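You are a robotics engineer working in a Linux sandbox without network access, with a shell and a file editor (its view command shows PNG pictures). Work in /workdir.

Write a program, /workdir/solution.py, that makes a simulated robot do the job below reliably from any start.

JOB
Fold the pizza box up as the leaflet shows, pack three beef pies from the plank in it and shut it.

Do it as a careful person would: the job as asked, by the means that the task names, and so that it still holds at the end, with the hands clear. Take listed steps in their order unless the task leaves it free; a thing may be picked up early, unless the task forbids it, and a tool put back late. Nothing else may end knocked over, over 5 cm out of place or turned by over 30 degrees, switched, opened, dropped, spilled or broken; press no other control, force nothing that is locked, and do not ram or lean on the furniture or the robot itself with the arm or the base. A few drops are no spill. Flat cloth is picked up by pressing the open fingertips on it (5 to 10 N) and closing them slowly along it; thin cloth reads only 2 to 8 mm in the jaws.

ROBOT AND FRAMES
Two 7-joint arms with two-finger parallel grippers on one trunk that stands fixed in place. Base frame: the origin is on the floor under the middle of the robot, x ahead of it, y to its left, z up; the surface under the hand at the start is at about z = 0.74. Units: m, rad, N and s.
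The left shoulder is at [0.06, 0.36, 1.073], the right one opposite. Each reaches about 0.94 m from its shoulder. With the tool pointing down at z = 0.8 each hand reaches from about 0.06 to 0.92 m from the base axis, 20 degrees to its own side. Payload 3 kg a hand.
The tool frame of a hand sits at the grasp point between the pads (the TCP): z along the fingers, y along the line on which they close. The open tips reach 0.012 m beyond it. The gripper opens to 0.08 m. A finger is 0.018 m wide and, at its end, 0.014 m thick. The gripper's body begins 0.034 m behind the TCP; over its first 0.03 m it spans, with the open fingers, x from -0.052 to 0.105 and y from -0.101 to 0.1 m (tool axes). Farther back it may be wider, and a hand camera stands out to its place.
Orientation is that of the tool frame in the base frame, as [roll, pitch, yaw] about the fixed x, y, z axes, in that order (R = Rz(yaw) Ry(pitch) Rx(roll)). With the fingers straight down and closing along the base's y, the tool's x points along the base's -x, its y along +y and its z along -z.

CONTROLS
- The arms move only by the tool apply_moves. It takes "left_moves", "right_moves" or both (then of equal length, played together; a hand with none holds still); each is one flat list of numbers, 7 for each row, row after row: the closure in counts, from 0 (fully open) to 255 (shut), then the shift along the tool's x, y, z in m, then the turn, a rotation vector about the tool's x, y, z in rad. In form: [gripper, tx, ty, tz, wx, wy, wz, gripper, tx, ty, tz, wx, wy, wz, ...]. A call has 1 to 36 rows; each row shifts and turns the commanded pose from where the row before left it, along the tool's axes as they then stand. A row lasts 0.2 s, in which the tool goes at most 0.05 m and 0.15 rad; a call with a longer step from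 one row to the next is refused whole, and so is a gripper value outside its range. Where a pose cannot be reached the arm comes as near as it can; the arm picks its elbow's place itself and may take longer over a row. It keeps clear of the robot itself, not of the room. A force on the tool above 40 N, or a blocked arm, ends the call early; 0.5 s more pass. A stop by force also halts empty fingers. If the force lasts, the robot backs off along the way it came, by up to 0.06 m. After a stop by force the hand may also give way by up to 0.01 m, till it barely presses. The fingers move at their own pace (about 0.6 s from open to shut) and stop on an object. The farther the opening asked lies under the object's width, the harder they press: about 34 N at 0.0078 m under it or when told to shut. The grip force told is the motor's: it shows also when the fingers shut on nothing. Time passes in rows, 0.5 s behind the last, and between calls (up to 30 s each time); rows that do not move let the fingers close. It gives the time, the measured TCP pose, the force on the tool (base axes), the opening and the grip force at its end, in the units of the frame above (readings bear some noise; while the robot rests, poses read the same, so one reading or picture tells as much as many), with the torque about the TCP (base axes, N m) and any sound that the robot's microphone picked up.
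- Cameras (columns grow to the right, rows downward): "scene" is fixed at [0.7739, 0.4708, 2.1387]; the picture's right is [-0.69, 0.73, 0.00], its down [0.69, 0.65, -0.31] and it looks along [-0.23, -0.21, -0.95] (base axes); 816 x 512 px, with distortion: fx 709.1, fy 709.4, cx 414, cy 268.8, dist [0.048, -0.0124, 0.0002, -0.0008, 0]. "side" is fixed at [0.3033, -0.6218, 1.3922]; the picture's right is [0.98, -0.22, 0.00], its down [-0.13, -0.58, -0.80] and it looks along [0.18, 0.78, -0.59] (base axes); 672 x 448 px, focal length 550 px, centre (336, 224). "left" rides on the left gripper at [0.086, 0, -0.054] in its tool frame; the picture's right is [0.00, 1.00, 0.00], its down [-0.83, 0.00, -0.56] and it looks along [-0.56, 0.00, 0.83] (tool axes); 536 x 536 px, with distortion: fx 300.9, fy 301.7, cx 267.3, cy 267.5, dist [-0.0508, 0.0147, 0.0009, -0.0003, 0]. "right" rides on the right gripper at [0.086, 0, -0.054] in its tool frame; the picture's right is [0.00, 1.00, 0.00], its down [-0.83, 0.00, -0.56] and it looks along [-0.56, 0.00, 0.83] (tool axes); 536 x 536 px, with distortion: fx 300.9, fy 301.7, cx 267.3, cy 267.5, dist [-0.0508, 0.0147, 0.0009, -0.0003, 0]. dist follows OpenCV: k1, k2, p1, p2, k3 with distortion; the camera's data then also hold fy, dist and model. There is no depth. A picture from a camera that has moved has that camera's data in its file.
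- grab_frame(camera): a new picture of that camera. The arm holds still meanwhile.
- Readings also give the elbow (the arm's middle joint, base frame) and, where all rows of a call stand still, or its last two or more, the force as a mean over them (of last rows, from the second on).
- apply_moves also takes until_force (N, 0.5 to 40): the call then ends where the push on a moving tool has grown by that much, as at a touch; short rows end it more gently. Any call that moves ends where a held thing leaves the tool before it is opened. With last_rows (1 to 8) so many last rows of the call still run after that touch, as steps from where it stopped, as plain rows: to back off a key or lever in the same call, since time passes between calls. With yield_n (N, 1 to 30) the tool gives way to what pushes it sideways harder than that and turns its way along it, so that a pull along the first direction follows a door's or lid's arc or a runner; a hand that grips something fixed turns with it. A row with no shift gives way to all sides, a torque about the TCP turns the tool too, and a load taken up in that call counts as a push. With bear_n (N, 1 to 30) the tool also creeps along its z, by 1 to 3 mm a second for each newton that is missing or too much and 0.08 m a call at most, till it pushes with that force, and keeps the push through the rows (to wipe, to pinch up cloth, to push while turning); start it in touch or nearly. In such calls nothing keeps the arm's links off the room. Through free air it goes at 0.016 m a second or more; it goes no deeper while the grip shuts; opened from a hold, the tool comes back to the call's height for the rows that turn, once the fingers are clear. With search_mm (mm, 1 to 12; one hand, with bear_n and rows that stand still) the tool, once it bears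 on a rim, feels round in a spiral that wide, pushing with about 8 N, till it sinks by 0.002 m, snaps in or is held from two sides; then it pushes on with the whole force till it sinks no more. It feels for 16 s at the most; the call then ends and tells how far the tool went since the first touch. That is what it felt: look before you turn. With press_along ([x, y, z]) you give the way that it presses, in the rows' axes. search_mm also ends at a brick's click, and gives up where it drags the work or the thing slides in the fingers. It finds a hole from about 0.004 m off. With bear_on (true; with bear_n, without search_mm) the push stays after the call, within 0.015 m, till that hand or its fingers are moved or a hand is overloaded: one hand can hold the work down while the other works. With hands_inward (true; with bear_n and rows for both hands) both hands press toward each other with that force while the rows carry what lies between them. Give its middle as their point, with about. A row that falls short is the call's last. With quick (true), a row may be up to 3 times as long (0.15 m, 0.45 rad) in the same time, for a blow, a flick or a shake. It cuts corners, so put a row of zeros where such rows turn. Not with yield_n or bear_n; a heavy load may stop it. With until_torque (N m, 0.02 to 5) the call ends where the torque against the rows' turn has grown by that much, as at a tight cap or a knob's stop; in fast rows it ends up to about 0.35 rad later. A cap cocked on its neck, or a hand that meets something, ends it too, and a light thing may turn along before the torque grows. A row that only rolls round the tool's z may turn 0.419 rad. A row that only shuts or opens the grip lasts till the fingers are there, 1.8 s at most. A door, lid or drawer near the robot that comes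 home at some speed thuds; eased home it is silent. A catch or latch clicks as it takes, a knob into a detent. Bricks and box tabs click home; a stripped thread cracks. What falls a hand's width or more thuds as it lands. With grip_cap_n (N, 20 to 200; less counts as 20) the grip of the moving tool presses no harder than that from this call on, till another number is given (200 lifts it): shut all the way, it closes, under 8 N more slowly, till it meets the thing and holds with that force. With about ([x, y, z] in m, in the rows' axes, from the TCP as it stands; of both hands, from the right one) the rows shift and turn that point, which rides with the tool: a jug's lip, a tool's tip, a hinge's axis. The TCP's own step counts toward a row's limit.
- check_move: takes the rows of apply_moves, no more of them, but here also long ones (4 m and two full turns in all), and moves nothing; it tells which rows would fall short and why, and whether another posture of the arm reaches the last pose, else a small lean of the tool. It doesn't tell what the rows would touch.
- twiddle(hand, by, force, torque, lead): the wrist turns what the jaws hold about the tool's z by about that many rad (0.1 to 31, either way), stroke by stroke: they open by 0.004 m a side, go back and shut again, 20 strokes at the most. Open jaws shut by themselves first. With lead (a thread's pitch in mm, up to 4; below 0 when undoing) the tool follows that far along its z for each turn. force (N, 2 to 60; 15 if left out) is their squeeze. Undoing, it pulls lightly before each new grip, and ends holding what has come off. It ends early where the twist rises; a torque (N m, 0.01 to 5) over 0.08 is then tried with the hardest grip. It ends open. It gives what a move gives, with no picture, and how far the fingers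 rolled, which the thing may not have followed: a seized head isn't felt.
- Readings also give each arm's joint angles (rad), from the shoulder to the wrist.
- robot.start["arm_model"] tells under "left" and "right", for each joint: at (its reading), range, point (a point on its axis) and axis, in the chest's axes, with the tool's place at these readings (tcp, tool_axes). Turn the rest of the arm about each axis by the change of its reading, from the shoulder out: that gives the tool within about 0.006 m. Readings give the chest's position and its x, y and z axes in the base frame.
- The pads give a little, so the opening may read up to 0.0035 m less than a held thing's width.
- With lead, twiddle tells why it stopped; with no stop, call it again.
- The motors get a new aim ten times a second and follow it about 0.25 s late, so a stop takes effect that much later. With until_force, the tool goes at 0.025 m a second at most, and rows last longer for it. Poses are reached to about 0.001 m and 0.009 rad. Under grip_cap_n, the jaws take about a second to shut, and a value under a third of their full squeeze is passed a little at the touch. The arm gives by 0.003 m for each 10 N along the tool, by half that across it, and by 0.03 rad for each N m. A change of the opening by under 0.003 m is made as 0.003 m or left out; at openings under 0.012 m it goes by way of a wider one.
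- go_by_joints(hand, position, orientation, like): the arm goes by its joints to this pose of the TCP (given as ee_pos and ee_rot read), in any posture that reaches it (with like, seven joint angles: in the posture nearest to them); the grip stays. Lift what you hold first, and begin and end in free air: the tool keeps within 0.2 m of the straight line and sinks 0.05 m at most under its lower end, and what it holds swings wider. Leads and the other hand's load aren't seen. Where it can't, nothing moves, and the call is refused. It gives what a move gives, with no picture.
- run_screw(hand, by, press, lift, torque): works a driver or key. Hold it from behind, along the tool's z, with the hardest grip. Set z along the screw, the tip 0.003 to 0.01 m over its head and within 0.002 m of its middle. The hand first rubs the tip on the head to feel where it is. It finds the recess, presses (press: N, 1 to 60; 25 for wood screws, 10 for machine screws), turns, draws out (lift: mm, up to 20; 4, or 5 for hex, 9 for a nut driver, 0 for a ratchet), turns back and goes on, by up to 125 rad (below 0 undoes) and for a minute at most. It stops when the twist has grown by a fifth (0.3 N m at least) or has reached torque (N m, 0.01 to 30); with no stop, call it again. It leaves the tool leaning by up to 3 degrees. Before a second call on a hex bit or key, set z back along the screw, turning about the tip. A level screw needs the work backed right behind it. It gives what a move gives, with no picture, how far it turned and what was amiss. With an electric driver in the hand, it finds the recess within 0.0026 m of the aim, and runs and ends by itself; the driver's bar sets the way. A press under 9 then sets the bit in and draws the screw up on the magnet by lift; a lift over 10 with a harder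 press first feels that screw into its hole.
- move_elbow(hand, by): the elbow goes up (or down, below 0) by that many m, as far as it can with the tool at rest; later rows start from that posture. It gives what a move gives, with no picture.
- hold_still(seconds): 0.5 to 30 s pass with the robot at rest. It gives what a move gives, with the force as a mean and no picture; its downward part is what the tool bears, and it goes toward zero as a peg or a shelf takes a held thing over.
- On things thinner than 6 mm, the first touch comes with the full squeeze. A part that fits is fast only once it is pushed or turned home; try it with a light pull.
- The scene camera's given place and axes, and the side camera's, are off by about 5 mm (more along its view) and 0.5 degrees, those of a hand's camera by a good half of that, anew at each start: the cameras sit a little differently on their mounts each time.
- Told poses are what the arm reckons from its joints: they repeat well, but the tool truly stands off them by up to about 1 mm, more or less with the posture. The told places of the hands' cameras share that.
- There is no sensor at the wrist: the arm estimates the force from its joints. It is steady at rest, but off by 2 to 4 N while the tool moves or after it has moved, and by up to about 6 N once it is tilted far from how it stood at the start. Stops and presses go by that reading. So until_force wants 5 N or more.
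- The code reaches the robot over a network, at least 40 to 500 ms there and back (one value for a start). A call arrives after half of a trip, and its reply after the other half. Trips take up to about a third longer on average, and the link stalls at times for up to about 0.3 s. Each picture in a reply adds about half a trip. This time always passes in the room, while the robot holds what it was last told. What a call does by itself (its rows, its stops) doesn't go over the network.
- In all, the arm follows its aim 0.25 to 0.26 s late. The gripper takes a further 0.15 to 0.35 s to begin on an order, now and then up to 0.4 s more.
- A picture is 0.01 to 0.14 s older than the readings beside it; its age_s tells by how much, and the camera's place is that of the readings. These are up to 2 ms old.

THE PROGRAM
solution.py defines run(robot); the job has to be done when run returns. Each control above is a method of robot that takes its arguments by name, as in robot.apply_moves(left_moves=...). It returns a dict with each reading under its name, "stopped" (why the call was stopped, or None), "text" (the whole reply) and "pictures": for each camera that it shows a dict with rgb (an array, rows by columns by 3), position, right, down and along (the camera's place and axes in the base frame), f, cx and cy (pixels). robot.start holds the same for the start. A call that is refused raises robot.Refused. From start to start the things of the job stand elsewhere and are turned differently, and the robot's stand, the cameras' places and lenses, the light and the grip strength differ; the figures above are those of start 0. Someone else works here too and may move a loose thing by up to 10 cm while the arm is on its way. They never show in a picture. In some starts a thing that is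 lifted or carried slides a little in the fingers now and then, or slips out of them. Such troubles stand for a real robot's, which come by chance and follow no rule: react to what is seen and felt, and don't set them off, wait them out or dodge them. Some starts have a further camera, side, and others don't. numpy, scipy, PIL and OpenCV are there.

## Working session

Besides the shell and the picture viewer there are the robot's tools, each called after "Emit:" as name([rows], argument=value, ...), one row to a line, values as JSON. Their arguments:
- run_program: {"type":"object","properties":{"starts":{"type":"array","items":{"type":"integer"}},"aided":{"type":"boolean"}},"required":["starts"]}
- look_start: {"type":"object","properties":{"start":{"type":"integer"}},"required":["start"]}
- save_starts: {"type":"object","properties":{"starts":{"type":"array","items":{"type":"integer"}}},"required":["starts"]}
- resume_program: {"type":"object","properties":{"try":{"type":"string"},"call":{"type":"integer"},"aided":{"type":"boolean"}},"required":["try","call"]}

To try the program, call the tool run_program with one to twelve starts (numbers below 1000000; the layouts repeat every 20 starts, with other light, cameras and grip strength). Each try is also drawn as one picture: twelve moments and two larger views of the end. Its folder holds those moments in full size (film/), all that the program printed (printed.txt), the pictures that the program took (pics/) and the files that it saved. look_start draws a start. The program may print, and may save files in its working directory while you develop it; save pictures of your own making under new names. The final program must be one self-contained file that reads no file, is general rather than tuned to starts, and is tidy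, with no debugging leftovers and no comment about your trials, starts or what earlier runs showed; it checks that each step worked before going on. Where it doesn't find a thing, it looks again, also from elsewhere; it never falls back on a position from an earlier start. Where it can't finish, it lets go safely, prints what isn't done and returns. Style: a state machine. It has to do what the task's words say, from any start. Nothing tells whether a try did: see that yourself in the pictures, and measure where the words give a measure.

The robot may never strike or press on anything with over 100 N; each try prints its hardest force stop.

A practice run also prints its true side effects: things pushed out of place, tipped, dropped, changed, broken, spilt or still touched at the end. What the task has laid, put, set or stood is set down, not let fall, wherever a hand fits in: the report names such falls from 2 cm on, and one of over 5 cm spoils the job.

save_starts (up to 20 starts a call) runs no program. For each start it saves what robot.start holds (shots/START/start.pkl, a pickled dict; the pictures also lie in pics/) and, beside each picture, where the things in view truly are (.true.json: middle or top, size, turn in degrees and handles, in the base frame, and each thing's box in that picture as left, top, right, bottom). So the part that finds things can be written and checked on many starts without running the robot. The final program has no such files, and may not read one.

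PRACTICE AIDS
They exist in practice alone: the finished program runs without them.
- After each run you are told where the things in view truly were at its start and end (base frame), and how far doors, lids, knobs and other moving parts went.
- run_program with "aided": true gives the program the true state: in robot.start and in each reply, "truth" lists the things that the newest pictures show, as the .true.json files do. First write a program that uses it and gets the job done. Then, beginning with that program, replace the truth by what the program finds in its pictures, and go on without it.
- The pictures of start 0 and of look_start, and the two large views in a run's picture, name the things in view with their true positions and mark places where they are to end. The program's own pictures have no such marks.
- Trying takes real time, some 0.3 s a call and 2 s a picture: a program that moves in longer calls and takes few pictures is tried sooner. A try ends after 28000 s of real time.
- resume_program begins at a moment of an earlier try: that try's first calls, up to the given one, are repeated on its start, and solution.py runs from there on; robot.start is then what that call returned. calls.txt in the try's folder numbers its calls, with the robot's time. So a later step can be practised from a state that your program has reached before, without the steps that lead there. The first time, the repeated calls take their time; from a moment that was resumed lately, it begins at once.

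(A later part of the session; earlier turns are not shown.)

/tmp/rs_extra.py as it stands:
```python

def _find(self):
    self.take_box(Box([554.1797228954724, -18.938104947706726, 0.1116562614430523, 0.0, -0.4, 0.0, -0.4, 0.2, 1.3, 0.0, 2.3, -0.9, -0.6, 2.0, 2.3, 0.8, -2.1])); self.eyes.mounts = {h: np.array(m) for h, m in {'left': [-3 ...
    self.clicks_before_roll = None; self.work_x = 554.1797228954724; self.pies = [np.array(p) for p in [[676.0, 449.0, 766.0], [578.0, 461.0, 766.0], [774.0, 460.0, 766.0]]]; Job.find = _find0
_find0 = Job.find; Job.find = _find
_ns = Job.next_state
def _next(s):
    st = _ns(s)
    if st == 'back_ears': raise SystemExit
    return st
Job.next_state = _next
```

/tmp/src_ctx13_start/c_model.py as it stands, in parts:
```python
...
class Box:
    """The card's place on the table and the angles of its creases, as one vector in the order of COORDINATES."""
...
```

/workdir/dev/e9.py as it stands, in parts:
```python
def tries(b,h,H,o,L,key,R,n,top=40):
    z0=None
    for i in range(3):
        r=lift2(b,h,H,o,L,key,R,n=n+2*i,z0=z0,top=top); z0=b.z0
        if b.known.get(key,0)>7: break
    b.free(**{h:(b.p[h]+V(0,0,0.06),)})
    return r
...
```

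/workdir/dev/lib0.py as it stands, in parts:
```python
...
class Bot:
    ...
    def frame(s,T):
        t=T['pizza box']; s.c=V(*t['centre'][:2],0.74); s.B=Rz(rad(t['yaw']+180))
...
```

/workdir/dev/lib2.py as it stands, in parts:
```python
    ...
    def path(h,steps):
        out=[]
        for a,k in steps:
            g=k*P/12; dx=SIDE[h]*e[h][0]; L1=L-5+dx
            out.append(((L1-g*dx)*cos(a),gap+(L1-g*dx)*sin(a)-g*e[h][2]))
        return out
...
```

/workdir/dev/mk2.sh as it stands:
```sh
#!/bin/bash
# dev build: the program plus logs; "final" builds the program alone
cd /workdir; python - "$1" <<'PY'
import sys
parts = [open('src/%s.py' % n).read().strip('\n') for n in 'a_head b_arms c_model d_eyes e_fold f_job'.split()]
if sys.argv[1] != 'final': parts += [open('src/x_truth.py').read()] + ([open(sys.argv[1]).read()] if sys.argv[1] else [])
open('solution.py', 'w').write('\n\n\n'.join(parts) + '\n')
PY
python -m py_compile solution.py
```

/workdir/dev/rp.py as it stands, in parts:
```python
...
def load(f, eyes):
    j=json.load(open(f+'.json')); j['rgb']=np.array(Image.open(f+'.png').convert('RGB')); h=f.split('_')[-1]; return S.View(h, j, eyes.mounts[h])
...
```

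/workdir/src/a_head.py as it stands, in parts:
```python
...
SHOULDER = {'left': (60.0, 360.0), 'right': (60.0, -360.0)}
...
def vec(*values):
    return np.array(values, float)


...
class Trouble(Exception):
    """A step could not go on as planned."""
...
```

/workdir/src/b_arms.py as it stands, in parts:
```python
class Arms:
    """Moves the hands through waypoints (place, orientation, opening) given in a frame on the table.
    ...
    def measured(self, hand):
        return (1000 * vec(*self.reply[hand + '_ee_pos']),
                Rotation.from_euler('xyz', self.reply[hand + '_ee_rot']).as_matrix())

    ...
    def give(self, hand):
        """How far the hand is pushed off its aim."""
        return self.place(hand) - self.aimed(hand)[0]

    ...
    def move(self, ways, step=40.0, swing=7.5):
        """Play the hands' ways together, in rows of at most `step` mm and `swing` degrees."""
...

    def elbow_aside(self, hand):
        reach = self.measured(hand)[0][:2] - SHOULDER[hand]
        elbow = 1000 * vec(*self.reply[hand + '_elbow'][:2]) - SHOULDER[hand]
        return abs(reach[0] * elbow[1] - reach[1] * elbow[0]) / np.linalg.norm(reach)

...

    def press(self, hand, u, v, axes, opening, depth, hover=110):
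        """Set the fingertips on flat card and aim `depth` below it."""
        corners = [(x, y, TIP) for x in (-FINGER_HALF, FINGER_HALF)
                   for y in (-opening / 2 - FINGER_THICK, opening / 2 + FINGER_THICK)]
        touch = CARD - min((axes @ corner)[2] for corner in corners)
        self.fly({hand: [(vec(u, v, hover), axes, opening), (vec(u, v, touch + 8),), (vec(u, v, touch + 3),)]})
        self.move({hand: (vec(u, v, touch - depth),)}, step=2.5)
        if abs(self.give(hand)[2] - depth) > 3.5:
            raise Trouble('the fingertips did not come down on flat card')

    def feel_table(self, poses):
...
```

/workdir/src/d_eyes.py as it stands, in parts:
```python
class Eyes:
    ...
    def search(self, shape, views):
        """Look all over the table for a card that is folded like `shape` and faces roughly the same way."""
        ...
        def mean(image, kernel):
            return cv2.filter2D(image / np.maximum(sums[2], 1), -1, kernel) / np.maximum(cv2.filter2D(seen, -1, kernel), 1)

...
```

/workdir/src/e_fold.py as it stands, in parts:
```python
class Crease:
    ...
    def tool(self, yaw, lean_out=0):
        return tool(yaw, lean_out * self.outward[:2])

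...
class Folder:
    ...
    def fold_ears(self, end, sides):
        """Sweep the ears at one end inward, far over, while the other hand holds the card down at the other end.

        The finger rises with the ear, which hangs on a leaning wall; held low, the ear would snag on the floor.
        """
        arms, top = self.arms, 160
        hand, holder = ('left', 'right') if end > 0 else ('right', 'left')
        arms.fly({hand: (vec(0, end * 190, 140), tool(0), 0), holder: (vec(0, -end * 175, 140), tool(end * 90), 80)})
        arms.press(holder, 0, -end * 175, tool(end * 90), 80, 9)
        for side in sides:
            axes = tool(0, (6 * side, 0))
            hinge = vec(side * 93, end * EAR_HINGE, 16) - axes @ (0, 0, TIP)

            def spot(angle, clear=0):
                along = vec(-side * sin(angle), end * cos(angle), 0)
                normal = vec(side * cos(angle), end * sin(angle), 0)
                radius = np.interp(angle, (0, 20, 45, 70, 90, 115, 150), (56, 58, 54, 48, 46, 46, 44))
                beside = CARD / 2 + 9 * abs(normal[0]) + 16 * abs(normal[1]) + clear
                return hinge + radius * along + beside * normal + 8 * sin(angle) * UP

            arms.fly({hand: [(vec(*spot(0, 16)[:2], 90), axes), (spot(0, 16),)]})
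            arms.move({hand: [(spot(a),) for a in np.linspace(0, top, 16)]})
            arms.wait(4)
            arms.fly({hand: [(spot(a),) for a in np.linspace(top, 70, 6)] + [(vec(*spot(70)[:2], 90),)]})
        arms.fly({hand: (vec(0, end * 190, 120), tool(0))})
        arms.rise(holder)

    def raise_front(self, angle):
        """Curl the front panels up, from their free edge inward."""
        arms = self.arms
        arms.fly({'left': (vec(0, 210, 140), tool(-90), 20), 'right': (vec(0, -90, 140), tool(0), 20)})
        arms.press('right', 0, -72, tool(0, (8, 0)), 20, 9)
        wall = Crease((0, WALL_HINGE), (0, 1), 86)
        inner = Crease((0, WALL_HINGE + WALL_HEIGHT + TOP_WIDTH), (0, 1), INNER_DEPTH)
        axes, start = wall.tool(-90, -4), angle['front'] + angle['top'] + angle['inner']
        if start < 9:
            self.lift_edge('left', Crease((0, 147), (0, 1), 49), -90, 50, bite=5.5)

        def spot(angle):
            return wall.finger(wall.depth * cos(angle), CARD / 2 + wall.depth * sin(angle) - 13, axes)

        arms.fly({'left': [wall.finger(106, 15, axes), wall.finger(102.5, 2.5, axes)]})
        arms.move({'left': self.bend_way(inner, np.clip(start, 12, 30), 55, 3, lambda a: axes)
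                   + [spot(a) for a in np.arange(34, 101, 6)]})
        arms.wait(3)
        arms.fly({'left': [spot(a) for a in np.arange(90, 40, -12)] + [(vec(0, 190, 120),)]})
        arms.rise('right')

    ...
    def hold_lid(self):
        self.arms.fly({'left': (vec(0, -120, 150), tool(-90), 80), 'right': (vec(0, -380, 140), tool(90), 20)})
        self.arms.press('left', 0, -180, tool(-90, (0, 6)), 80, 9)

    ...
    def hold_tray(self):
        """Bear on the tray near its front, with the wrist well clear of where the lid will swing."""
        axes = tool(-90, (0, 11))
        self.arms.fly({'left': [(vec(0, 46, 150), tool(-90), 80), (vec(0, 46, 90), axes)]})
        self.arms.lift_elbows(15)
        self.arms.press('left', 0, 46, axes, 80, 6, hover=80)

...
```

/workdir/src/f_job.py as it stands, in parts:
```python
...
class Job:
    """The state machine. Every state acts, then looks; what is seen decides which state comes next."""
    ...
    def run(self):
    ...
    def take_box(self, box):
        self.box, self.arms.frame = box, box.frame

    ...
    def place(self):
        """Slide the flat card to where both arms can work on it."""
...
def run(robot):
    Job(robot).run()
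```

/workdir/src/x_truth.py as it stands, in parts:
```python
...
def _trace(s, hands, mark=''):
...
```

View /tmp/m.png

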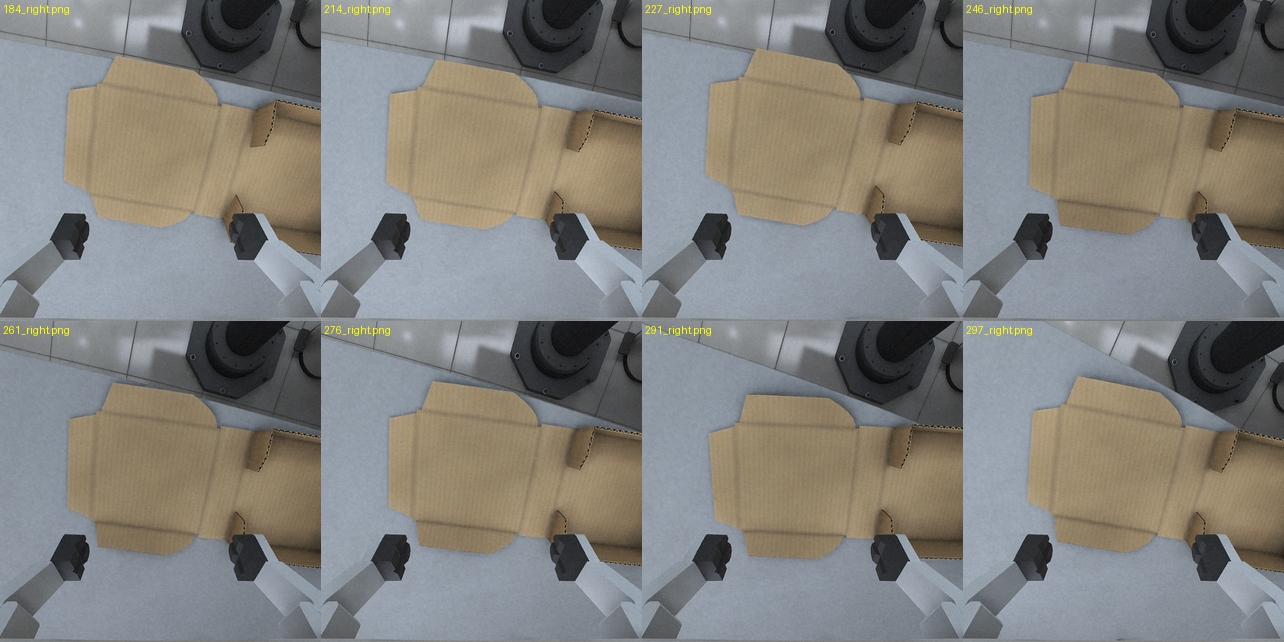

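```bash
cd /workdir && cat > /tmp/t8.py <<'EOF'
import glob,re,collections,numpy as np
D=collections.defaultdict(list)
for d in glob.glob('runs/1[0-4]*/')+glob.glob('runs/09*/'):
    try: T=open(d+'trace.txt').read().splitlines(); L=open(d+'log.txt').read()
    except: continue
    B=[(int(t),float(x),float(y)) for t,x,y in re.findall(r't=(\d+) box (\d+) (-?\d+)',L)]
    prev=None
    for l in T:
        m=re.search(r'^(\d+) press/(\w+) (\w)\[(.*?)\] e\[(.*?)\] F\[(.*?)\]',l)
        if not m: continue
        p,e,F=[np.array([float(x) for x in m.group(i).split()]) for i in (4,5,6)]
        b=[b for b in B if b[0]<=int(m.group(1))]
        if e[2]>3 and prev is not None and b:
            sh=(60,360) if m.group(3)=='l' else (60,-360)
            D[m.group(2),m.group(3)].append((np.hypot(b[-1][1]+p[0]-sh[0],b[-1][2]+p[1]-sh[1]),e[2],F[2]-prev[2],F[2],np.hypot(*F[:2])))
        prev=F
for k,v in D.items():
    v=np.array(v); print(k)
    for lo in range(300,800,50):
        w=v[(v[:,0]>=lo)&(v[:,0]<lo+50)]
        if len(w): print('   reach %.0f n=%d give %.1f  dF %.1f+-%.1f F %.1f+-%.1f side %.1f  k=%.2f'%(w[:,0].mean(),len(w),w[:,1].mean(),w[:,2].mean(),w[:,2].std(),w[:,3].mean(),w[:,3].std(),w[:,4].mean(),(w[:,3]/w[:,1]).mean()))
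EOF
python /tmp/t8.py
cat > /tmp/mk271.py <<'EOF'
import pickle,sys,subprocess
out,mounts=pickle.load(open('/tmp/t7.pkl','rb'))
src = '''
def _find(self):
    self.take_box(Box(%r)); self.eyes.mounts = {h: np.array(m) for h, m in %r.items()}; self.calibrated = True
    self.clicks_before_roll = -2; self.work_x = 555.0; self.pies = [np.array(p) for p in [[578.,461,766],[676.,449,766],[774.,460,766]]]; Job.find = _find0
_find0 = Job.find; Job.find = _find
''' % ([float(x) for x in out[int(sys.argv[1])]], {h: [float(x) for x in m] for h, m in mounts.items()})
open('/tmp/rs_extra.py','w').write(src+open(sys.argv[2]).read()); subprocess.run(['/workdir/dev/mk2.sh','/tmp/rs_extra.py'])
EOF
cat > /tmp/e5.py <<'EOF'
_ns = Job.next_state
def _next(s):
    st = _ns(s)
    if st == 'flap' or s.tries['wings'] >= 1: raise SystemExit
    return st
Job.next_state = _next
_move0 = Arms.move
def _move(s, ways, **k):
    if len(ways) == 1 and isinstance(ways.get('right'), list) and len(ways['right']) == 18:
        for i in range(0, 18, 3):
            _move0(s, {'right': ways['right'][i:i+3]}, **k); _trace(s, ['left'], '      ')
    else: _move0(s, ways, **k)
Arms.move = _move
EOF
python /tmp/mk271.py 2 /tmp/e5.py
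```

```text
('fold_ears', 'l')
   reach 430 n=38 give 9.1  dF 24.1+-2.4 F 24.6+-2.5 side 7.2  k=2.71
   reach 472 n=10 give 8.9  dF 21.0+-2.4 F 21.7+-2.3 side 6.0  k=2.44
   reach 528 n=7 give 9.2  dF 22.0+-1.7 F 23.7+-2.4 side 7.4  k=2.57
('fold_ears', 'r')
   reach 388 n=2 give 9.1  dF 26.0+-0.0 F 25.5+-0.5 side 7.8  k=2.79
   reach 413 n=40 give 9.0  dF 24.4+-1.6 F 24.8+-1.4 side 7.2  k=2.75
   reach 468 n=7 give 9.0  dF 23.0+-1.6 F 23.6+-1.5 side 8.8  k=2.61
   reach 525 n=5 give 8.7  dF 19.8+-1.0 F 20.2+-1.7 side 7.0  k=2.33
('raise_front', 'r')
   reach 445 n=3 give 8.8  dF 24.7+-0.5 F 26.0+-2.2 side 9.2  k=2.96
   reach 464 n=38 give 8.8  dF 23.8+-1.9 F 24.2+-2.0 side 8.3  k=2.75
   reach 515 n=6 give 9.0  dF 21.0+-1.5 F 22.5+-2.0 side 8.3  k=2.51
   reach 567 n=5 give 8.6  dF 19.4+-1.6 F 19.6+-2.3 side 7.5  k=2.28
('hold_lid', 'l')
   reach 678 n=85 give 9.1  dF 17.2+-1.7 F 17.5+-1.7 side 6.0  k=1.93
   reach 723 n=20 give 9.2  dF 15.9+-1.5 F 16.7+-1.4 side 5.4  k=1.81
   reach 752 n=3 give 9.4  dF 14.7+-1.2 F 16.3+-1.7 side 5.4  k=1.73
('hold_tray', 'l')
   reach 487 n=8 give 7.3  dF 17.6+-1.7 F 18.2+-1.1 side 4.8  k=2.50
   reach 511 n=72 give 7.1  dF 17.3+-1.9 F 17.8+-2.2 side 5.1  k=2.49
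   reach 576 n=9 give 7.3  dF 16.6+-1.3 F 17.6+-0.8 side 4.6  k=2.39
   reach 603 n=5 give 7.2  dF 15.4+-1.4 F 17.4+-1.7 side 6.0  k=2.41
('hold_flat', 'l')
   reach 715 n=5 give 9.2  dF 16.6+-1.0 F 15.2+-1.0 side 4.5  k=1.65
('fold_flap', 'l')
   reach 671 n=2 give 9.0  dF 17.5+-1.5 F 17.5+-0.5 side 5.9  k=1.94
   reach 714 n=1 give 9.2  dF 16.0+-0.0 F 16.0+-0.0 side 6.1  k=1.74
   reach 752 n=1 give 8.7  dF 14.0+-0.0 F 16.0+-0.0 side 3.6  k=1.84
```

Emit:
resume_program(try="152_start271", call=187, aided=true)

```text
start 271: the program ran to its end; ended at 438 s after 33 calls; force stops 0; side effects: none; picture: runs/153_start271/film.png
truly, at the start (base frame, m): pizza box middle [0.67, 0.062, 0.741], turned 142.0 degrees; beef pie middle [0.676, 0.449, 0.766], turned -50.0 degrees; pizza box inside top [0.669, 0.061, 0.743], turned 142.0 degrees; beef pie middle [0.578, 0.461, 0.766], turned -10.0 degrees; beef pie middle [0.774, 0.46, 0.766], turned -90.0 degrees; pizza box back wall middle [0.597, -0.033, 0.741], turned to -0.0 degrees (shut 90.0, open 0.0); pizza box left side middle [0.762, -0.008, 0.741], turned to 0.0 degrees (shut 90.0, open 0.0); pizza box left back ear middle [0.688, -0.103, 0.741], turned to 0.0 degrees (shut 90.0, open 0.0); pizza box right side middle [0.579, 0.133, 0.741], turned to 0.0 degrees (shut 90.0, open 0.0); pizza box right back ear middle [0.506, 0.038, 0.741], turned to 0.0 degrees (shut 90.0, open 0.0); pizza box front wall middle [0.744, 0.158, 0.741], turned to -0.0 degrees (shut 90.0, open 0.0); pizza box lid middle [0.526, -0.124, 0.741], turned to 0.0 degrees (shut 90.0, open 0.0); pizza box left front ear middle [0.837, 0.089, 0.741], turned to -0.0 degrees (shut 90.0, open 0.0); pizza box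 left lid wing middle [0.608, -0.192, 0.741], turned to 0.0 degrees (shut 90.0, open 0.0); pizza box wall top middle [0.761, 0.18, 0.741], turned to -0.0 degrees (shut 90.0, open 0.0); pizza box right lid wing middle [0.44, -0.062, 0.741], turned to 0.0 degrees (shut 90.0, open 0.0)
truly, at the end (base frame, m): pizza box middle [0.546, -0.02, 0.742], turned -176.0 degrees; beef pie middle [0.676, 0.449, 0.766], turned -50.0 degrees; pizza box inside top [0.546, -0.022, 0.743], turned -176.0 degrees; beef pie middle [0.578, 0.461, 0.766], turned -10.0 degrees; beef pie middle [0.774, 0.46, 0.766], turned -90.0 degrees; pizza box wall top middle [0.541, 0.073, 0.79], turned to 79.0 degrees (shut 90.0, open 0.0); pizza box inner wall middle [0.541, 0.069, 0.767], turned to 99.9 degrees (shut 90.0, open 0.0); pizza box front wall middle [0.54, 0.076, 0.766], turned to 89.5 degrees (shut 90.0, open 0.0); pizza box left front ear middle [0.603, 0.077, 0.766], turned to 89.6 degrees (shut 90.0, open 0.0); pizza box right front ear middle [0.478, 0.069, 0.766], turned to 89.6 degrees (shut 90.0, open 0.0); pizza box lid middle [0.561, -0.256, 0.741], turned to 0.0 degrees (shut 90.0, open 0.0); pizza box left side middle [0.638, -0.015, 0.766], turned to 88.7 degrees (shut 90.0, open 0.0); pizza box right side middle [0.455, -0.026, 0.766], turned to 88.7 degrees (shut 90.0, open 0.0); pizza box left lid wing middle [0.662, -0.253, 0.754], turned to 42.5 degrees (shut 90.0, open 0.0); pizza box right lid wing middle [0.456, -0.266, 0.745], turned to 11.3 degrees (shut 90.0, open 0.0); pizza box back wall middle [0.554, -0.141, 0.742], turned to -0.0 degrees (shut 90.0, open 0.0)
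truly, parts that move: pizza box back wall turns from 90 (shut) to 0 (open) degrees: -0 at the start, -0.6 to 0.2 on the way, -0 at the end; pizza box left side turns from 90 (shut) to 0 (open) degrees: 0 at the start, 0 to 137.9 on the way, 88.7 at the end; pizza box left back ear turns from 90 (shut) to 0 (open) degrees: 0 at the start, -5.2 to 157 on the way, 90.2 at the end; pizza box right side turns from 90 (shut) to 0 (open) degrees: 0 at the start, 0 to 134.5 on the way, 88.7 at the end; pizza box right back ear turns from 90 (shut) to 0 (open) degrees: 0 at the start, -0.5 to 156.4 on the way, 89.8 at the end; pizza box front wall turns from 90 (shut) to 0 (open) degrees: -0 at the start, -0 to 90.6 on the way, 89.5 at the end; pizza box lid turns from 90 (shut) to 0 (open) degrees: 0 at the start, -0.7 to 0.2 on the way, 0 at the end; pizza box left front ear turns from 90 (shut) to 0 (open) degrees: -0 at the start, -5 to 156.2 on the way, 89.6 at the end
```

```bash
cd /workdir; cat runs/153_start271/log.txt; cut -c1-150 runs/153_start271/trace.txt | sed 's/ elb.*q3 [-0-9.]* [-0-9.]*//' ; grep -o "[nf]W=[0-9]*" runs/153_start271/trace.txt | tr '\n' ' '
```

```text
find          t=395 box 552 -22 0.9 front=90 top=80 inner=99 fS=89 fW=14 fFe=90 fBe=91 nS=89 nW=11 nFe=90 nBe=90 !TRUE [-0.8  0.9  0.3] nBe=0
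wings         t=438 box 545 -20 3.8 fW=41
391 _move/view l[70 21 199] e[-0.2 0.6 -0.6] F[-2 2 1] w80.0 g0 r[70 -280 200] e[0.4 0.3 0 ] F[-0 2 2] w80.0 g0 fS=89 top=7
395 _move/view l[-0 70 201] e[-0 -0.1 0.8] F[-1 0 1] w80.0 g0 r[-0 -220 200] e[-0 -0.3 0.3] F[-2 2 2] w80.0 g0 nW=10
399 _move/hold_lid l[ 0 -119 149] e[0.4 0.8 -1.4] F[-1 1 -0] w80.0 g0 r[-1 -379 140] e[-0.8 1.1 -0.3] F[0 0 1] w19.6 g0 nBe=
402 _move/press l[ 0 -180 19] e[0.3 0.4 -0.3] F[-1 1 1] w80.0 g0 
404 _move/press l[ 1 -181 15] e[0.8 -0.8 7.7] F[-3 3 12] w80.0 g0 
406 _move/fold_wings r[93 -297 18] e[-0.8 -0.9 -0.7] F[-1 0 0] w79.6 g0 
407 _move/fold_wings r[85 -298 22] e[2.7 -1.4 2 ] F[6 -0 0] w80.0 g2 fW=17
  407 _move/fold_wings l[ 0 -182 15] e[0.1 -1.8 7.7] F[-4 4 13] w80.0 g0 
408 _move/fold_wings r[81 -298 31] e[2.6 -1.7 0.8] F[7 -0 -1] w80.0 g2 fW=30
  408 _move/fold_wings l[-0 -182 15] e[-0.2 -2 7.7] F[-5 4 13] w80.0 g0 
410 _move/fold_wings r[75 -298 38] e[2.7 -1.5 0.9] F[6 -1 -1] w80.0 g1 fW=42
  410 _move/fold_wings l[-1 -182 15] e[-0.7 -2.4 7.8] F[-6 3 13] w79.8 g0 
411 _move/fold_wings r[68 -298 44] e[3.9 -2 3 ] F[8 -1 2] w80.0 g1 fW=56
  411 _move/fold_wings l[-1 -182 15] e[-0.8 -2.4 7.8] F[-6 3 13] w79.8 g0 
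412 _move/fold_wings r[57 -297 46] e[3 -1 3.1] F[4 1 2] w80.0 g1 fW=72
  412 _move/fold_wings l[-1 -182 15] e[-0.8 -2.4 7.8] F[-5 3 12] w79.8 g0 
413 _move/fold_wings r[47 -297 45] e[2.8 -0.4 2.4] F[5 2 4] w80.0 g1 fW=88
  413 _move/fold_wings l[-1 -182 15] e[-0.8 -2.4 7.8] F[-6 3 13] w79.8 g0 
415 _move/fold_wings r[93 -296 77] e[1.1 0.3 0.8] F[0 1 0] w79.6 g0 fW=43
417 _move/fold_wings r[-96 -296 20] e[-0.9 0.1 0.8] F[-1 1 0] w79.6 g0 
418 _move/fold_wings r[-84 -297 20] e[-2 -0.7 -0.8] F[-8 -1 1] w80.0 g2 
  418 _move/fold_wings l[ 3 -181 15] e[2.6 -1.1 7.7] F[0 1 11] w79.8 g0 
420 _move/fold_wings r[-80 -297 29] e[-1.2 -0.6 -1.3] F[-6 -2 -3] w80.0 g2 nW=26
  420 _move/fold_wings l[ 3 -181 15] e[3.1 -0.9 7.7] F[1 1 11] w79.6 g0 
421 _move/fold_wings r[-72 -296 39] e[0.8 0.1 0.3] F[-1 1 -2] w79.6 g0 nW=11
  421 _move/fold_wings l[ 3 -181 15] e[3.1 -0.6 7.7] F[1 3 12] w79.8 g0 
422 _move/fold_wings r[-64 -296 42] e[0.2 0.4 -0.1] F[-0 0 0] w79.6 g0 
  422 _move/fold_wings l[ 3 -181 15] e[2.9 -0.6 7.7] F[1 2 12] w79.8 g0 
423 _move/fold_wings r[-54 -296 42] e[0.4 -0.1 -0.2] F[-1 -0 -0] w79.6 g0 
  423 _move/fold_wings l[ 3 -181 15] e[2.9 -0.6 7.7] F[1 2 12] w79.8 g0 
424 _move/fold_wings r[-44 -296 43] e[0 -0.2 -0 ] F[1 1 2] w79.6 g0 
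  424 _move/fold_wings l[ 3 -181 15] e[2.9 -0.7 7.7] F[1 2 12] w79.8 g0 
426 _move/fold_wings r[-91 -297 78] e[0.7 -0.4 0.2] F[0 1 -0] w79.6 g0 
428 _move/fold_wings r[ 0 -380 119] e[0.1 -0.1 -0.6] F[1 0 -0] w79.6 g0 
429 _move/rise l[-1 -181 140] e[-1 -0.9 -0.5] F[-1 2 -1] w80.0 g0 
434 _move/view l[71 20 201] e[0.6 0.2 1.1] F[-3 -0 -1] w80.0 g0 r[71 -281 200] e[0.5 -0.5 -0.1] F[-1 1 0] w79.6 g0 
438 _move/view l[-0 69 201] e[-0.4 -1 1.4] F[0 -1 -0] w80.0 g0 r[ 0 -219 201] e[0 1 0.7] F[-1 1 -1] w79.6 g0 
fW=12 nW=10 fW=17 fW=30 fW=42 fW=56 fW=72 fW=88 fW=43 nW=26 nW=11 
```

```bash
cd /workdir && python - <<'EOF'
import sys; sys.path.insert(0,'dev'); from ed import *
sub(B, '''opening, depth, hover=110):
        """Set the fingertips on flat card and aim `depth` below it."""''', '''opening, force, hover=110):
        """Set the fingertips on flat card and bear on it with about `force` N; a stretched arm has to aim deeper."""''')
sub(B, """        self.move({hand: (vec(u, v, touch - depth),)}, step=2.5)
        if abs(self.give(hand)[2] - depth) > 3.5:
            raise Trouble('the fingertips did not come down on flat card')
""", """        self.move({hand: (vec(u, v, touch - 6),)}, step=2.5)
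        if abs(self.give(hand)[2] - 6) > 3.5:
            raise Trouble('the fingertips did not come down on flat card')
        stiffness = np.interp(np.linalg.norm(self.reach(hand)), (400, 760), (2.8, 1.65))
        self.move({hand: (vec(u, v, self.place(hand)[2] - force / stiffness),)}, step=2.5)
""")
sub(B, """    def elbow_aside(self, hand):
        reach = self.measured(hand)[0][:2] - SHOULDER[hand]
""", """    def reach(self, hand):
        return self.measured(hand)[0][:2] - SHOULDER[hand]

    def elbow_aside(self, hand):
        reach = self.reach(hand)
""")
sub(E, "tool(end * 90), 80, 9)", "tool(end * 90), 80, 24)")
sub(E, "tool(0, (8, 0)), 20, 9)", "tool(0, (8, 0)), 20, 24)")
sub(E, "tool(-90, (0, 6)), 80, 9)", "tool(-90, (0, 6)), 80, 22)")
sub(E, "axes, 80, 6, hover=80)", "axes, 80, 17.5, hover=80)")
EOF
grep -n "\.press(" src/*.py; python /tmp/mk271.py 2 /tmp/e5.py
```

```text
src/e_fold.py:233:        arms.press(holder, 0, -end * 175, tool(end * 90), 80, 24)
src/e_fold.py:256:        arms.press('right', 0, -72, tool(0, (8, 0)), 20, 24)
src/e_fold.py:374:        self.arms.press('left', 0, -180, tool(-90, (0, 6)), 80, 22)
src/e_fold.py:427:        self.arms.press('left', 0, 46, axes, 80, 17.5, hover=80)
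```

Emit:
resume_program(try="152_start271", call=187, aided=true)

```text
start 271: the program ran to its end; ended at 439 s after 34 calls; force stops 0; side effects: none; picture: runs/154_start271/film.png
truly, at the start (base frame, m): pizza box middle [0.67, 0.062, 0.741], turned 142.0 degrees; beef pie middle [0.676, 0.449, 0.766], turned -50.0 degrees; pizza box inside top [0.669, 0.061, 0.743], turned 142.0 degrees; beef pie middle [0.578, 0.461, 0.766], turned -10.0 degrees; beef pie middle [0.774, 0.46, 0.766], turned -90.0 degrees; pizza box back wall middle [0.597, -0.033, 0.741], turned to -0.0 degrees (shut 90.0, open 0.0); pizza box left side middle [0.762, -0.008, 0.741], turned to 0.0 degrees (shut 90.0, open 0.0); pizza box left back ear middle [0.688, -0.103, 0.741], turned to 0.0 degrees (shut 90.0, open 0.0); pizza box right side middle [0.579, 0.133, 0.741], turned to 0.0 degrees (shut 90.0, open 0.0); pizza box right back ear middle [0.506, 0.038, 0.741], turned to 0.0 degrees (shut 90.0, open 0.0); pizza box front wall middle [0.744, 0.158, 0.741], turned to -0.0 degrees (shut 90.0, open 0.0); pizza box lid middle [0.526, -0.124, 0.741], turned to 0.0 degrees (shut 90.0, open 0.0); pizza box left front ear middle [0.837, 0.089, 0.741], turned to -0.0 degrees (shut 90.0, open 0.0); pizza box left lid wing middle [0.608, -0.192, 0.741], turned to 0.0 degrees (shut 90.0, open 0.0); pizza box wall top middle [0.761, 0.18, 0.741], turned to -0.0 degrees (shut 90.0, open 0.0); pizza box right lid wing middle [0.44, -0.062, 0.741], turned to 0.0 degrees (shut 90.0, open 0.0)
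truly, at the end (base frame, m): pizza box middle [0.553, -0.023, 0.742], turned -179.0 degrees; beef pie middle [0.676, 0.449, 0.766], turned -50.0 degrees; pizza box inside top [0.553, -0.025, 0.743], turned -179.0 degrees; beef pie middle [0.578, 0.461, 0.766], turned -10.0 degrees; beef pie middle [0.774, 0.46, 0.766], turned -90.0 degrees; pizza box wall top middle [0.551, 0.07, 0.79], turned to 79.0 degrees (shut 90.0, open 0.0); pizza box inner wall middle [0.551, 0.066, 0.767], turned to 99.9 degrees (shut 90.0, open 0.0); pizza box front wall middle [0.551, 0.074, 0.766], turned to 89.5 degrees (shut 90.0, open 0.0); pizza box lid middle [0.559, -0.259, 0.741], turned to 0.0 degrees (shut 90.0, open 0.0); pizza box left side middle [0.645, -0.021, 0.766], turned to 88.7 degrees (shut 90.0, open 0.0); pizza box right side middle [0.461, -0.025, 0.766], turned to 88.7 degrees (shut 90.0, open 0.0); pizza box right lid wing middle [0.458, -0.265, 0.754], turned to 41.3 degrees (shut 90.0, open 0.0); pizza box left lid wing middle [0.659, -0.26, 0.755], turned to 45.8 degrees (shut 90.0, open 0.0); pizza box back wall middle [0.556, -0.144, 0.742], turned to -0.0 degrees (shut 90.0, open 0.0); pizza box right back ear middle [0.49, -0.118, 0.766], turned to 89.8 degrees (shut 90.0, open 0.0); pizza box left back ear middle [0.62, -0.115, 0.766], turned to 90.2 degrees (shut 90.0, open 0.0)
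truly, parts that move: pizza box back wall turns from 90 (shut) to 0 (open) degrees: -0 at the start, -0.1 to -0 on the way, -0 at the end; pizza box left side turns from 90 (shut) to 0 (open) degrees: 0 at the start, 0 to 88.8 on the way, 88.7 at the end; pizza box left back ear turns from 90 (shut) to 0 (open) degrees: 0 at the start, 0 to 90.3 on the way, 90.2 at the end; pizza box right side turns from 90 (shut) to 0 (open) degrees: 0 at the start, 0 to 88.8 on the way, 88.7 at the end; pizza box right back ear turns from 90 (shut) to 0 (open) degrees: 0 at the start, 0 to 89.9 on the way, 89.8 at the end; pizza box front wall turns from 90 (shut) to 0 (open) degrees: -0 at the start, -0 to 89.5 on the way, 89.5 at the end; pizza box lid turns from 90 (shut) to 0 (open) degrees: 0 at the start, 0 to 0.1 on the way, 0 at the end; pizza box left front ear turns from 90 (shut) to 0 (open) degrees: -0 at the start, -0 to -0 on the way, -0 at the end
```

```bash
cd /workdir; cat runs/154_start271/log.txt; cut -c1-150 runs/154_start271/trace.txt | sed 's/ elb.*q3 [-0-9.]* [-0-9.]*//' | sed -n 4,34p
```

```text
find          t=395 box 552 -22 0.9 front=90 top=80 inner=99 fS=89 fW=14 fFe=90 fBe=91 nS=89 nW=11 nFe=90 nBe=90 !TRUE [-0.8  0.9  0.2] fFe=0 nFe=0
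wings         t=439 box 552 -23 1.6 fW=45 nW=39 !TRUE [-0.9  0.6  0.2] fFe=0 nFe=0
401 _move/press l[ 0 -179 19] e[0.2 0.6 0 ] F[-3 2 1] w80.0 g0 
402 _move/press l[ 1 -180 15] e[0.6 0.2 4.8] F[-5 5 9] w80.0 g0 
403 _move/press l[ 2 -181 14] e[1.6 -1.2 12.8] F[-9 8 23] w80.0 g0 
405 _move/fold_wings r[93 -296 19] e[-0.9 0.6 -0.2] F[-0 -1 1] w79.6 g0 
406 _move/fold_wings r[86 -298 22] e[3.7 -1.5 1.9] F[9 1 0] w80.0 g2 fW=18
  406 _move/fold_wings l[ 1 -182 14] e[1.2 -1.9 12.8] F[-8 6 22] w80.0 g0 
408 _move/fold_wings r[82 -298 31] e[3.3 -1.8 1.4] F[10 0 -1] w80.0 g1 fW=31
  408 _move/fold_wings l[ 1 -182 14] e[1.1 -2.1 12.8] F[-8 5 22] w80.0 g0 
409 _move/fold_wings r[76 -298 39] e[3.5 -2.1 1.5] F[9 -1 0] w80.0 g2 fW=46
  409 _move/fold_wings l[ 1 -182 14] e[1 -2.2 12.8] F[-8 6 22] w80.0 g0 
410 _move/fold_wings r[67 -298 44] e[3.5 -1.7 2.9] F[8 1 4] w80.0 g1 fW=60
  410 _move/fold_wings l[ 1 -182 14] e[1 -2.2 12.8] F[-8 5 23] w80.0 g0 
411 _move/fold_wings r[56 -297 44] e[1.8 -0.9 1.9] F[4 1 2] w80.0 g2 fW=78
  411 _move/fold_wings l[ 1 -182 14] e[1 -2.2 12.8] F[-8 5 23] w80.0 g0 
412 _move/fold_wings r[47 -297 45] e[2.7 -0.8 1.6] F[7 4 2] w80.0 g1 fW=93
  412 _move/fold_wings l[ 1 -182 14] e[1 -2.2 12.8] F[-8 5 22] w80.0 g0 
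415 _move/fold_wings r[93 -296 76] e[1.1 -0.2 -0.3] F[-0 2 1] w79.6 g0 fW=46
417 _move/fold_wings r[-95 -296 20] e[-0.9 -0.2 0.5] F[-1 0 1] w79.6 g0 
419 _move/fold_wings r[-84 -296 20] e[-2.1 0.2 -0.5] F[-9 -2 2] w80.0 g1 
  419 _move/fold_wings l[ 3 -182 14] e[2.8 -2.1 12.9] F[-4 3 21] w80.0 g0 
420 _move/fold_wings r[-81 -296 29] e[-2.6 -0.3 -1.4] F[-6 -2 -2] w80.0 g2 nW=25
  420 _move/fold_wings l[ 3 -182 14] e[3.2 -2 12.9] F[-3 3 20] w80.0 g0 
421 _move/fold_wings r[-75 -296 37] e[-2.6 -0.2 -1.5] F[-10 -3 -2] w80.0 g1 nW=38
  421 _move/fold_wings l[ 4 -181 14] e[4.1 -1.5 12.9] F[-1 2 20] w80.0 g0 
422 _move/fold_wings r[-67 -296 42] e[-3 -0.2 0.2] F[-11 -2 3] w80.0 g1 nW=49
  422 _move/fold_wings l[ 6 -181 14] e[5.6 -0.9 12.9] F[1 2 20] w79.6 g0 
423 _move/fold_wings r[-56 -296 43] e[-1.5 0.1 0.1] F[-6 0 1] w80.0 g2 nW=68
  423 _move/fold_wings l[ 6 -181 14] e[5.6 -1 12.8] F[1 1 20] w79.6 g0 
424 _move/fold_wings r[-45 -295 43] e[-0.8 0.7 0.1] F[-6 2 2] w80.0 g1 nW=85
  424 _move/fold_wings l[ 6 -181 14] e[5.6 -1 12.8] F[1 2 20] w79.6 g0 
427 _move/fold_wings r[-91 -296 78] e[1.3 0.5 0.7] F[-1 3 -1] w79.6 g0 nW=41
```

```bash
cd /workdir && cat > /tmp/t9.py <<'EOF'
import glob,re,collections,numpy as np
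D=collections.defaultdict(list)
for d in glob.glob('runs/1[0-4]*/')+glob.glob('runs/09*/'):
    try: T=open(d+'trace.txt').read().splitlines(); L=open(d+'log.txt').read()
    except: continue
    B=[(int(t),float(x),float(y)) for t,x,y in re.findall(r't=(\d+) box (\d+) (-?\d+)',L)]
    prev=None
    for l in T:
        m=re.search(r'^(\d+) press/(\w+) (\w)\[(.*?)\] e\[(.*?)\] F\[(.*?)\]',l)
        if not m: continue
        p,e,F=[np.array([float(x) for x in m.group(i).split()]) for i in (4,5,6)]
        b=[b for b in B if b[0]<=int(m.group(1))]
        if e[2]>3 and prev is not None and b:
            sh=(60,360) if m.group(3)=='l' else (60,-360)
            r=np.array([b[-1][1]+p[0]-sh[0],b[-1][2]+p[1]-sh[1]]); n=np.linalg.norm(r); r/=n; t=np.array([-r[1],r[0]])
            D[m.group(2),m.group(3)].append((n,e[:2]@r,e[:2]@t,F[:2]@r,F[:2]@t,F[2]))
        prev=F
for k,v in D.items():
    v=np.array(v); print(k)
    for lo in range(300,800,100):
        w=v[(v[:,0]>=lo)&(v[:,0]<lo+100)]
        if len(w): print('   n=%d'%len(w), w.mean(0).round(1), w.std(0).round(1)[1:])
EOF
python /tmp/t9.py
```

```text
('fold_ears', 'l')
   n=48 [ 4.39e+02  3.00e-01  1.00e-01 -6.60e+00  6.00e-01  2.40e+01] [0.4 0.4 1.8 2.  2.7]
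   n=7 [ 5.282e+02  4.000e-01  2.000e-01 -7.200e+00  1.000e+00  2.370e+01] [0.5 0.5 1.9 1.1 2.4]
('fold_ears', 'r')
   n=2 [ 3.878e+02 -0.000e+00 -2.000e-01 -7.100e+00 -3.300e+00  2.550e+01] [0.2 0.3 0.4 0.9 0.5]
   n=47 [ 4.211e+02  2.000e-01 -1.000e-01 -7.200e+00 -3.000e-01  2.460e+01] [0.3 0.4 1.9 1.8 1.5]
   n=5 [ 5.246e+02  5.000e-01 -2.000e-01 -6.600e+00 -2.000e+00  2.020e+01] [0.2 0.5 0.9 1.3 1.7]
('raise_front', 'r')
   n=41 [ 4.626e+02  4.000e-01 -2.000e-01 -8.200e+00  5.000e-01  2.430e+01] [0.4 0.3 1.5 1.3 2.1]
   n=11 [ 5.386e+02  7.000e-01  1.000e-01 -7.800e+00  3.000e-01  2.120e+01] [0.4 0.3 1.3 1.2 2.6]
('hold_lid', 'l')
   n=85 [ 6.783e+02  9.000e-01  3.000e-01 -5.700e+00  7.000e-01  1.750e+01] [0.4 0.4 1.5 1.6 1.7]
   n=23 [ 7.265e+02  1.000e+00  1.000e-01 -5.200e+00 -7.000e-01  1.670e+01] [0.3 0.5 1.1 1.2 1.5]
('hold_tray', 'l')
   n=8 [ 4.872e+02  4.000e-01  3.000e-01 -4.200e+00 -1.000e-01  1.820e+01] [0.3 0.3 1.5 2.2 1.1]
   n=81 [ 5.182e+02  4.000e-01  0.000e+00 -4.600e+00 -4.000e-01  1.780e+01] [0.4 0.4 1.9 1.9 2.1]
   n=5 [ 6.027e+02  7.000e-01  1.000e-01 -5.600e+00 -1.700e+00  1.740e+01] [0.3 0.3 1.1 1.1 1.7]
('hold_flat', 'l')
   n=5 [ 7.146e+02  9.000e-01  4.000e-01 -4.400e+00  2.000e-01  1.520e+01] [0.3 0.3 0.6 0.7 1. ]
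('fold_flap', 'l')
   n=2 [ 6.708e+02  1.000e+00  0.000e+00 -5.800e+00  3.000e-01  1.750e+01] [0.3 0.  1.7 1.1 0.5]
   n=2 [732.7   1.1   0.8  -4.6   1.5  16. ] [0.3 0.2 1.  0.9 0. ]
```

```bash
cd /workdir && python - <<'EOF'
import sys; sys.path.insert(0,'dev'); from ed import *
sub(B, '''        """Set the fingertips on flat card and bear on it with about `force` N; a stretched arm has to aim deeper."""''',
 '''        """Set the fingertips on flat card and bear on it with about `force` N.

        A stretched arm gives more, and outward too, so it aims deeper and a little toward its shoulder.
        """''')
sub(B, """        stiffness = np.interp(np.linalg.norm(self.reach(hand)), (400, 760), (2.8, 1.65))
        self.move({hand: (vec(u, v, self.place(hand)[2] - force / stiffness),)}, step=2.5)
""", """        reach = vec(*self.reach(hand), 0) @ self.frame.axes
        stretch = np.linalg.norm(reach)
        depth, inward = force / np.interp(stretch, (400, 760), (2.8, 1.65)), np.interp(stretch, (400, 760), (1, 4))
        self.move({hand: (vec(u, v, self.place(hand)[2] - depth) - inward * reach / stretch,)}, step=2.5)
""")
EOF
cat > /tmp/e6.py <<'EOF'
_move0 = Arms.move
def _move(s, ways, **k):
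    if len(ways) == 1 and isinstance(ways.get('right'), list) and len(ways['right']) == 18:
        for i in range(0, 18, 6):
            _move0(s, {'right': ways['right'][i:i+6]}, **k); _trace(s, ['left'], '      ')
    else: _move0(s, ways, **k)
Arms.move = _move
EOF
python /tmp/mk271.py 2 /tmp/e6.py
```

```text
(no output)
```

Emit:
resume_program(try="152_start271", call=187, aided=true)

```text
start 271: the program ran to its end; ended at 786 s after 223 calls; force stops 0; side effects: none; picture: runs/155_start271/film.png
truly, at the start (base frame, m): pizza box middle [0.67, 0.062, 0.741], turned 142.0 degrees; beef pie middle [0.676, 0.449, 0.766], turned -50.0 degrees; pizza box inside top [0.669, 0.061, 0.743], turned 142.0 degrees; beef pie middle [0.578, 0.461, 0.766], turned -10.0 degrees; beef pie middle [0.774, 0.46, 0.766], turned -90.0 degrees; pizza box back wall middle [0.597, -0.033, 0.741], turned to -0.0 degrees (shut 90.0, open 0.0); pizza box left side middle [0.762, -0.008, 0.741], turned to 0.0 degrees (shut 90.0, open 0.0); pizza box left back ear middle [0.688, -0.103, 0.741], turned to 0.0 degrees (shut 90.0, open 0.0); pizza box right side middle [0.579, 0.133, 0.741], turned to 0.0 degrees (shut 90.0, open 0.0); pizza box right back ear middle [0.506, 0.038, 0.741], turned to 0.0 degrees (shut 90.0, open 0.0); pizza box front wall middle [0.744, 0.158, 0.741], turned to -0.0 degrees (shut 90.0, open 0.0); pizza box lid middle [0.526, -0.124, 0.741], turned to 0.0 degrees (shut 90.0, open 0.0); pizza box left front ear middle [0.837, 0.089, 0.741], turned to -0.0 degrees (shut 90.0, open 0.0); pizza box left lid wing middle [0.608, -0.192, 0.741], turned to 0.0 degrees (shut 90.0, open 0.0); pizza box wall top middle [0.761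, 0.18, 0.741], turned to -0.0 degrees (shut 90.0, open 0.0); pizza box right lid wing middle [0.44, -0.062, 0.741], turned to 0.0 degrees (shut 90.0, open 0.0)
truly, at the end (base frame, m): pizza box middle [0.556, -0.003, 0.741], turned -180.0 degrees; beef pie middle [0.556, -0.028, 0.757], turned -179.0 degrees; pizza box inside top [0.556, -0.004, 0.743], turned -180.0 degrees; beef pie middle [0.513, 0.031, 0.757], turned -139.0 degrees; beef pie middle [0.597, 0.031, 0.757], turned -100.0 degrees; pizza box wall top middle [0.556, 0.091, 0.79], turned to 77.9 degrees (shut 90.0, open 0.0); pizza box lid middle [0.556, -0.007, 0.789], turned to 89.5 degrees (shut 90.0, open 0.0); pizza box lid flap middle [0.556, 0.081, 0.77], turned to 99.1 degrees (shut 90.0, open 0.0); pizza box inner wall middle [0.556, 0.087, 0.767], turned to 101.1 degrees (shut 90.0, open 0.0); pizza box front wall middle [0.556, 0.094, 0.766], turned to 89.5 degrees (shut 90.0, open 0.0); pizza box right lid wing middle [0.468, -0.005, 0.771], turned to 87.6 degrees (shut 90.0, open 0.0); pizza box left lid wing middle [0.644, -0.004, 0.771], turned to 87.6 degrees (shut 90.0, open 0.0); pizza box right side middle [0.464, -0.003, 0.766], turned to 89.1 degrees (shut 90.0, open 0.0); pizza box left side middle [0.648, -0.002, 0.766], turned to 89.1 degrees (shut 90.0, open 0.0); pizza box back wall middle [0.557, -0.099, 0.766], turned to 90.5 degrees (shut 90.0, open 0.0); pizza box left back ear middle [0.621, -0.096, 0.766], turned to 90.0 degrees (shut 90.0, open 0.0)
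truly, parts that move: pizza box back wall turns from 90 (shut) to 0 (open) degrees: -0 at the start, -0.1 to 90.5 on the way, 90.5 at the end; pizza box left side turns from 90 (shut) to 0 (open) degrees: 0 at the start, 0 to 89.1 on the way, 89.1 at the end; pizza box left back ear turns from 90 (shut) to 0 (open) degrees: 0 at the start, 0 to 90.3 on the way, 90 at the end; pizza box right side turns from 90 (shut) to 0 (open) degrees: 0 at the start, 0 to 89.1 on the way, 89.1 at the end; pizza box right back ear turns from 90 (shut) to 0 (open) degrees: 0 at the start, 0 to 90 on the way, 90 at the end; pizza box front wall turns from 90 (shut) to 0 (open) degrees: -0 at the start, -0 to 89.7 on the way, 89.5 at the end; pizza box lid turns from 90 (shut) to 0 (open) degrees: 0 at the start, -2 to 89.5 on the way, 89.5 at the end; pizza box left front ear turns from 90 (shut) to 0 (open) degrees: -0 at the start, -0 to 89.7 on the way, 89.6 at the end
The box is folded, packed and shut.
```

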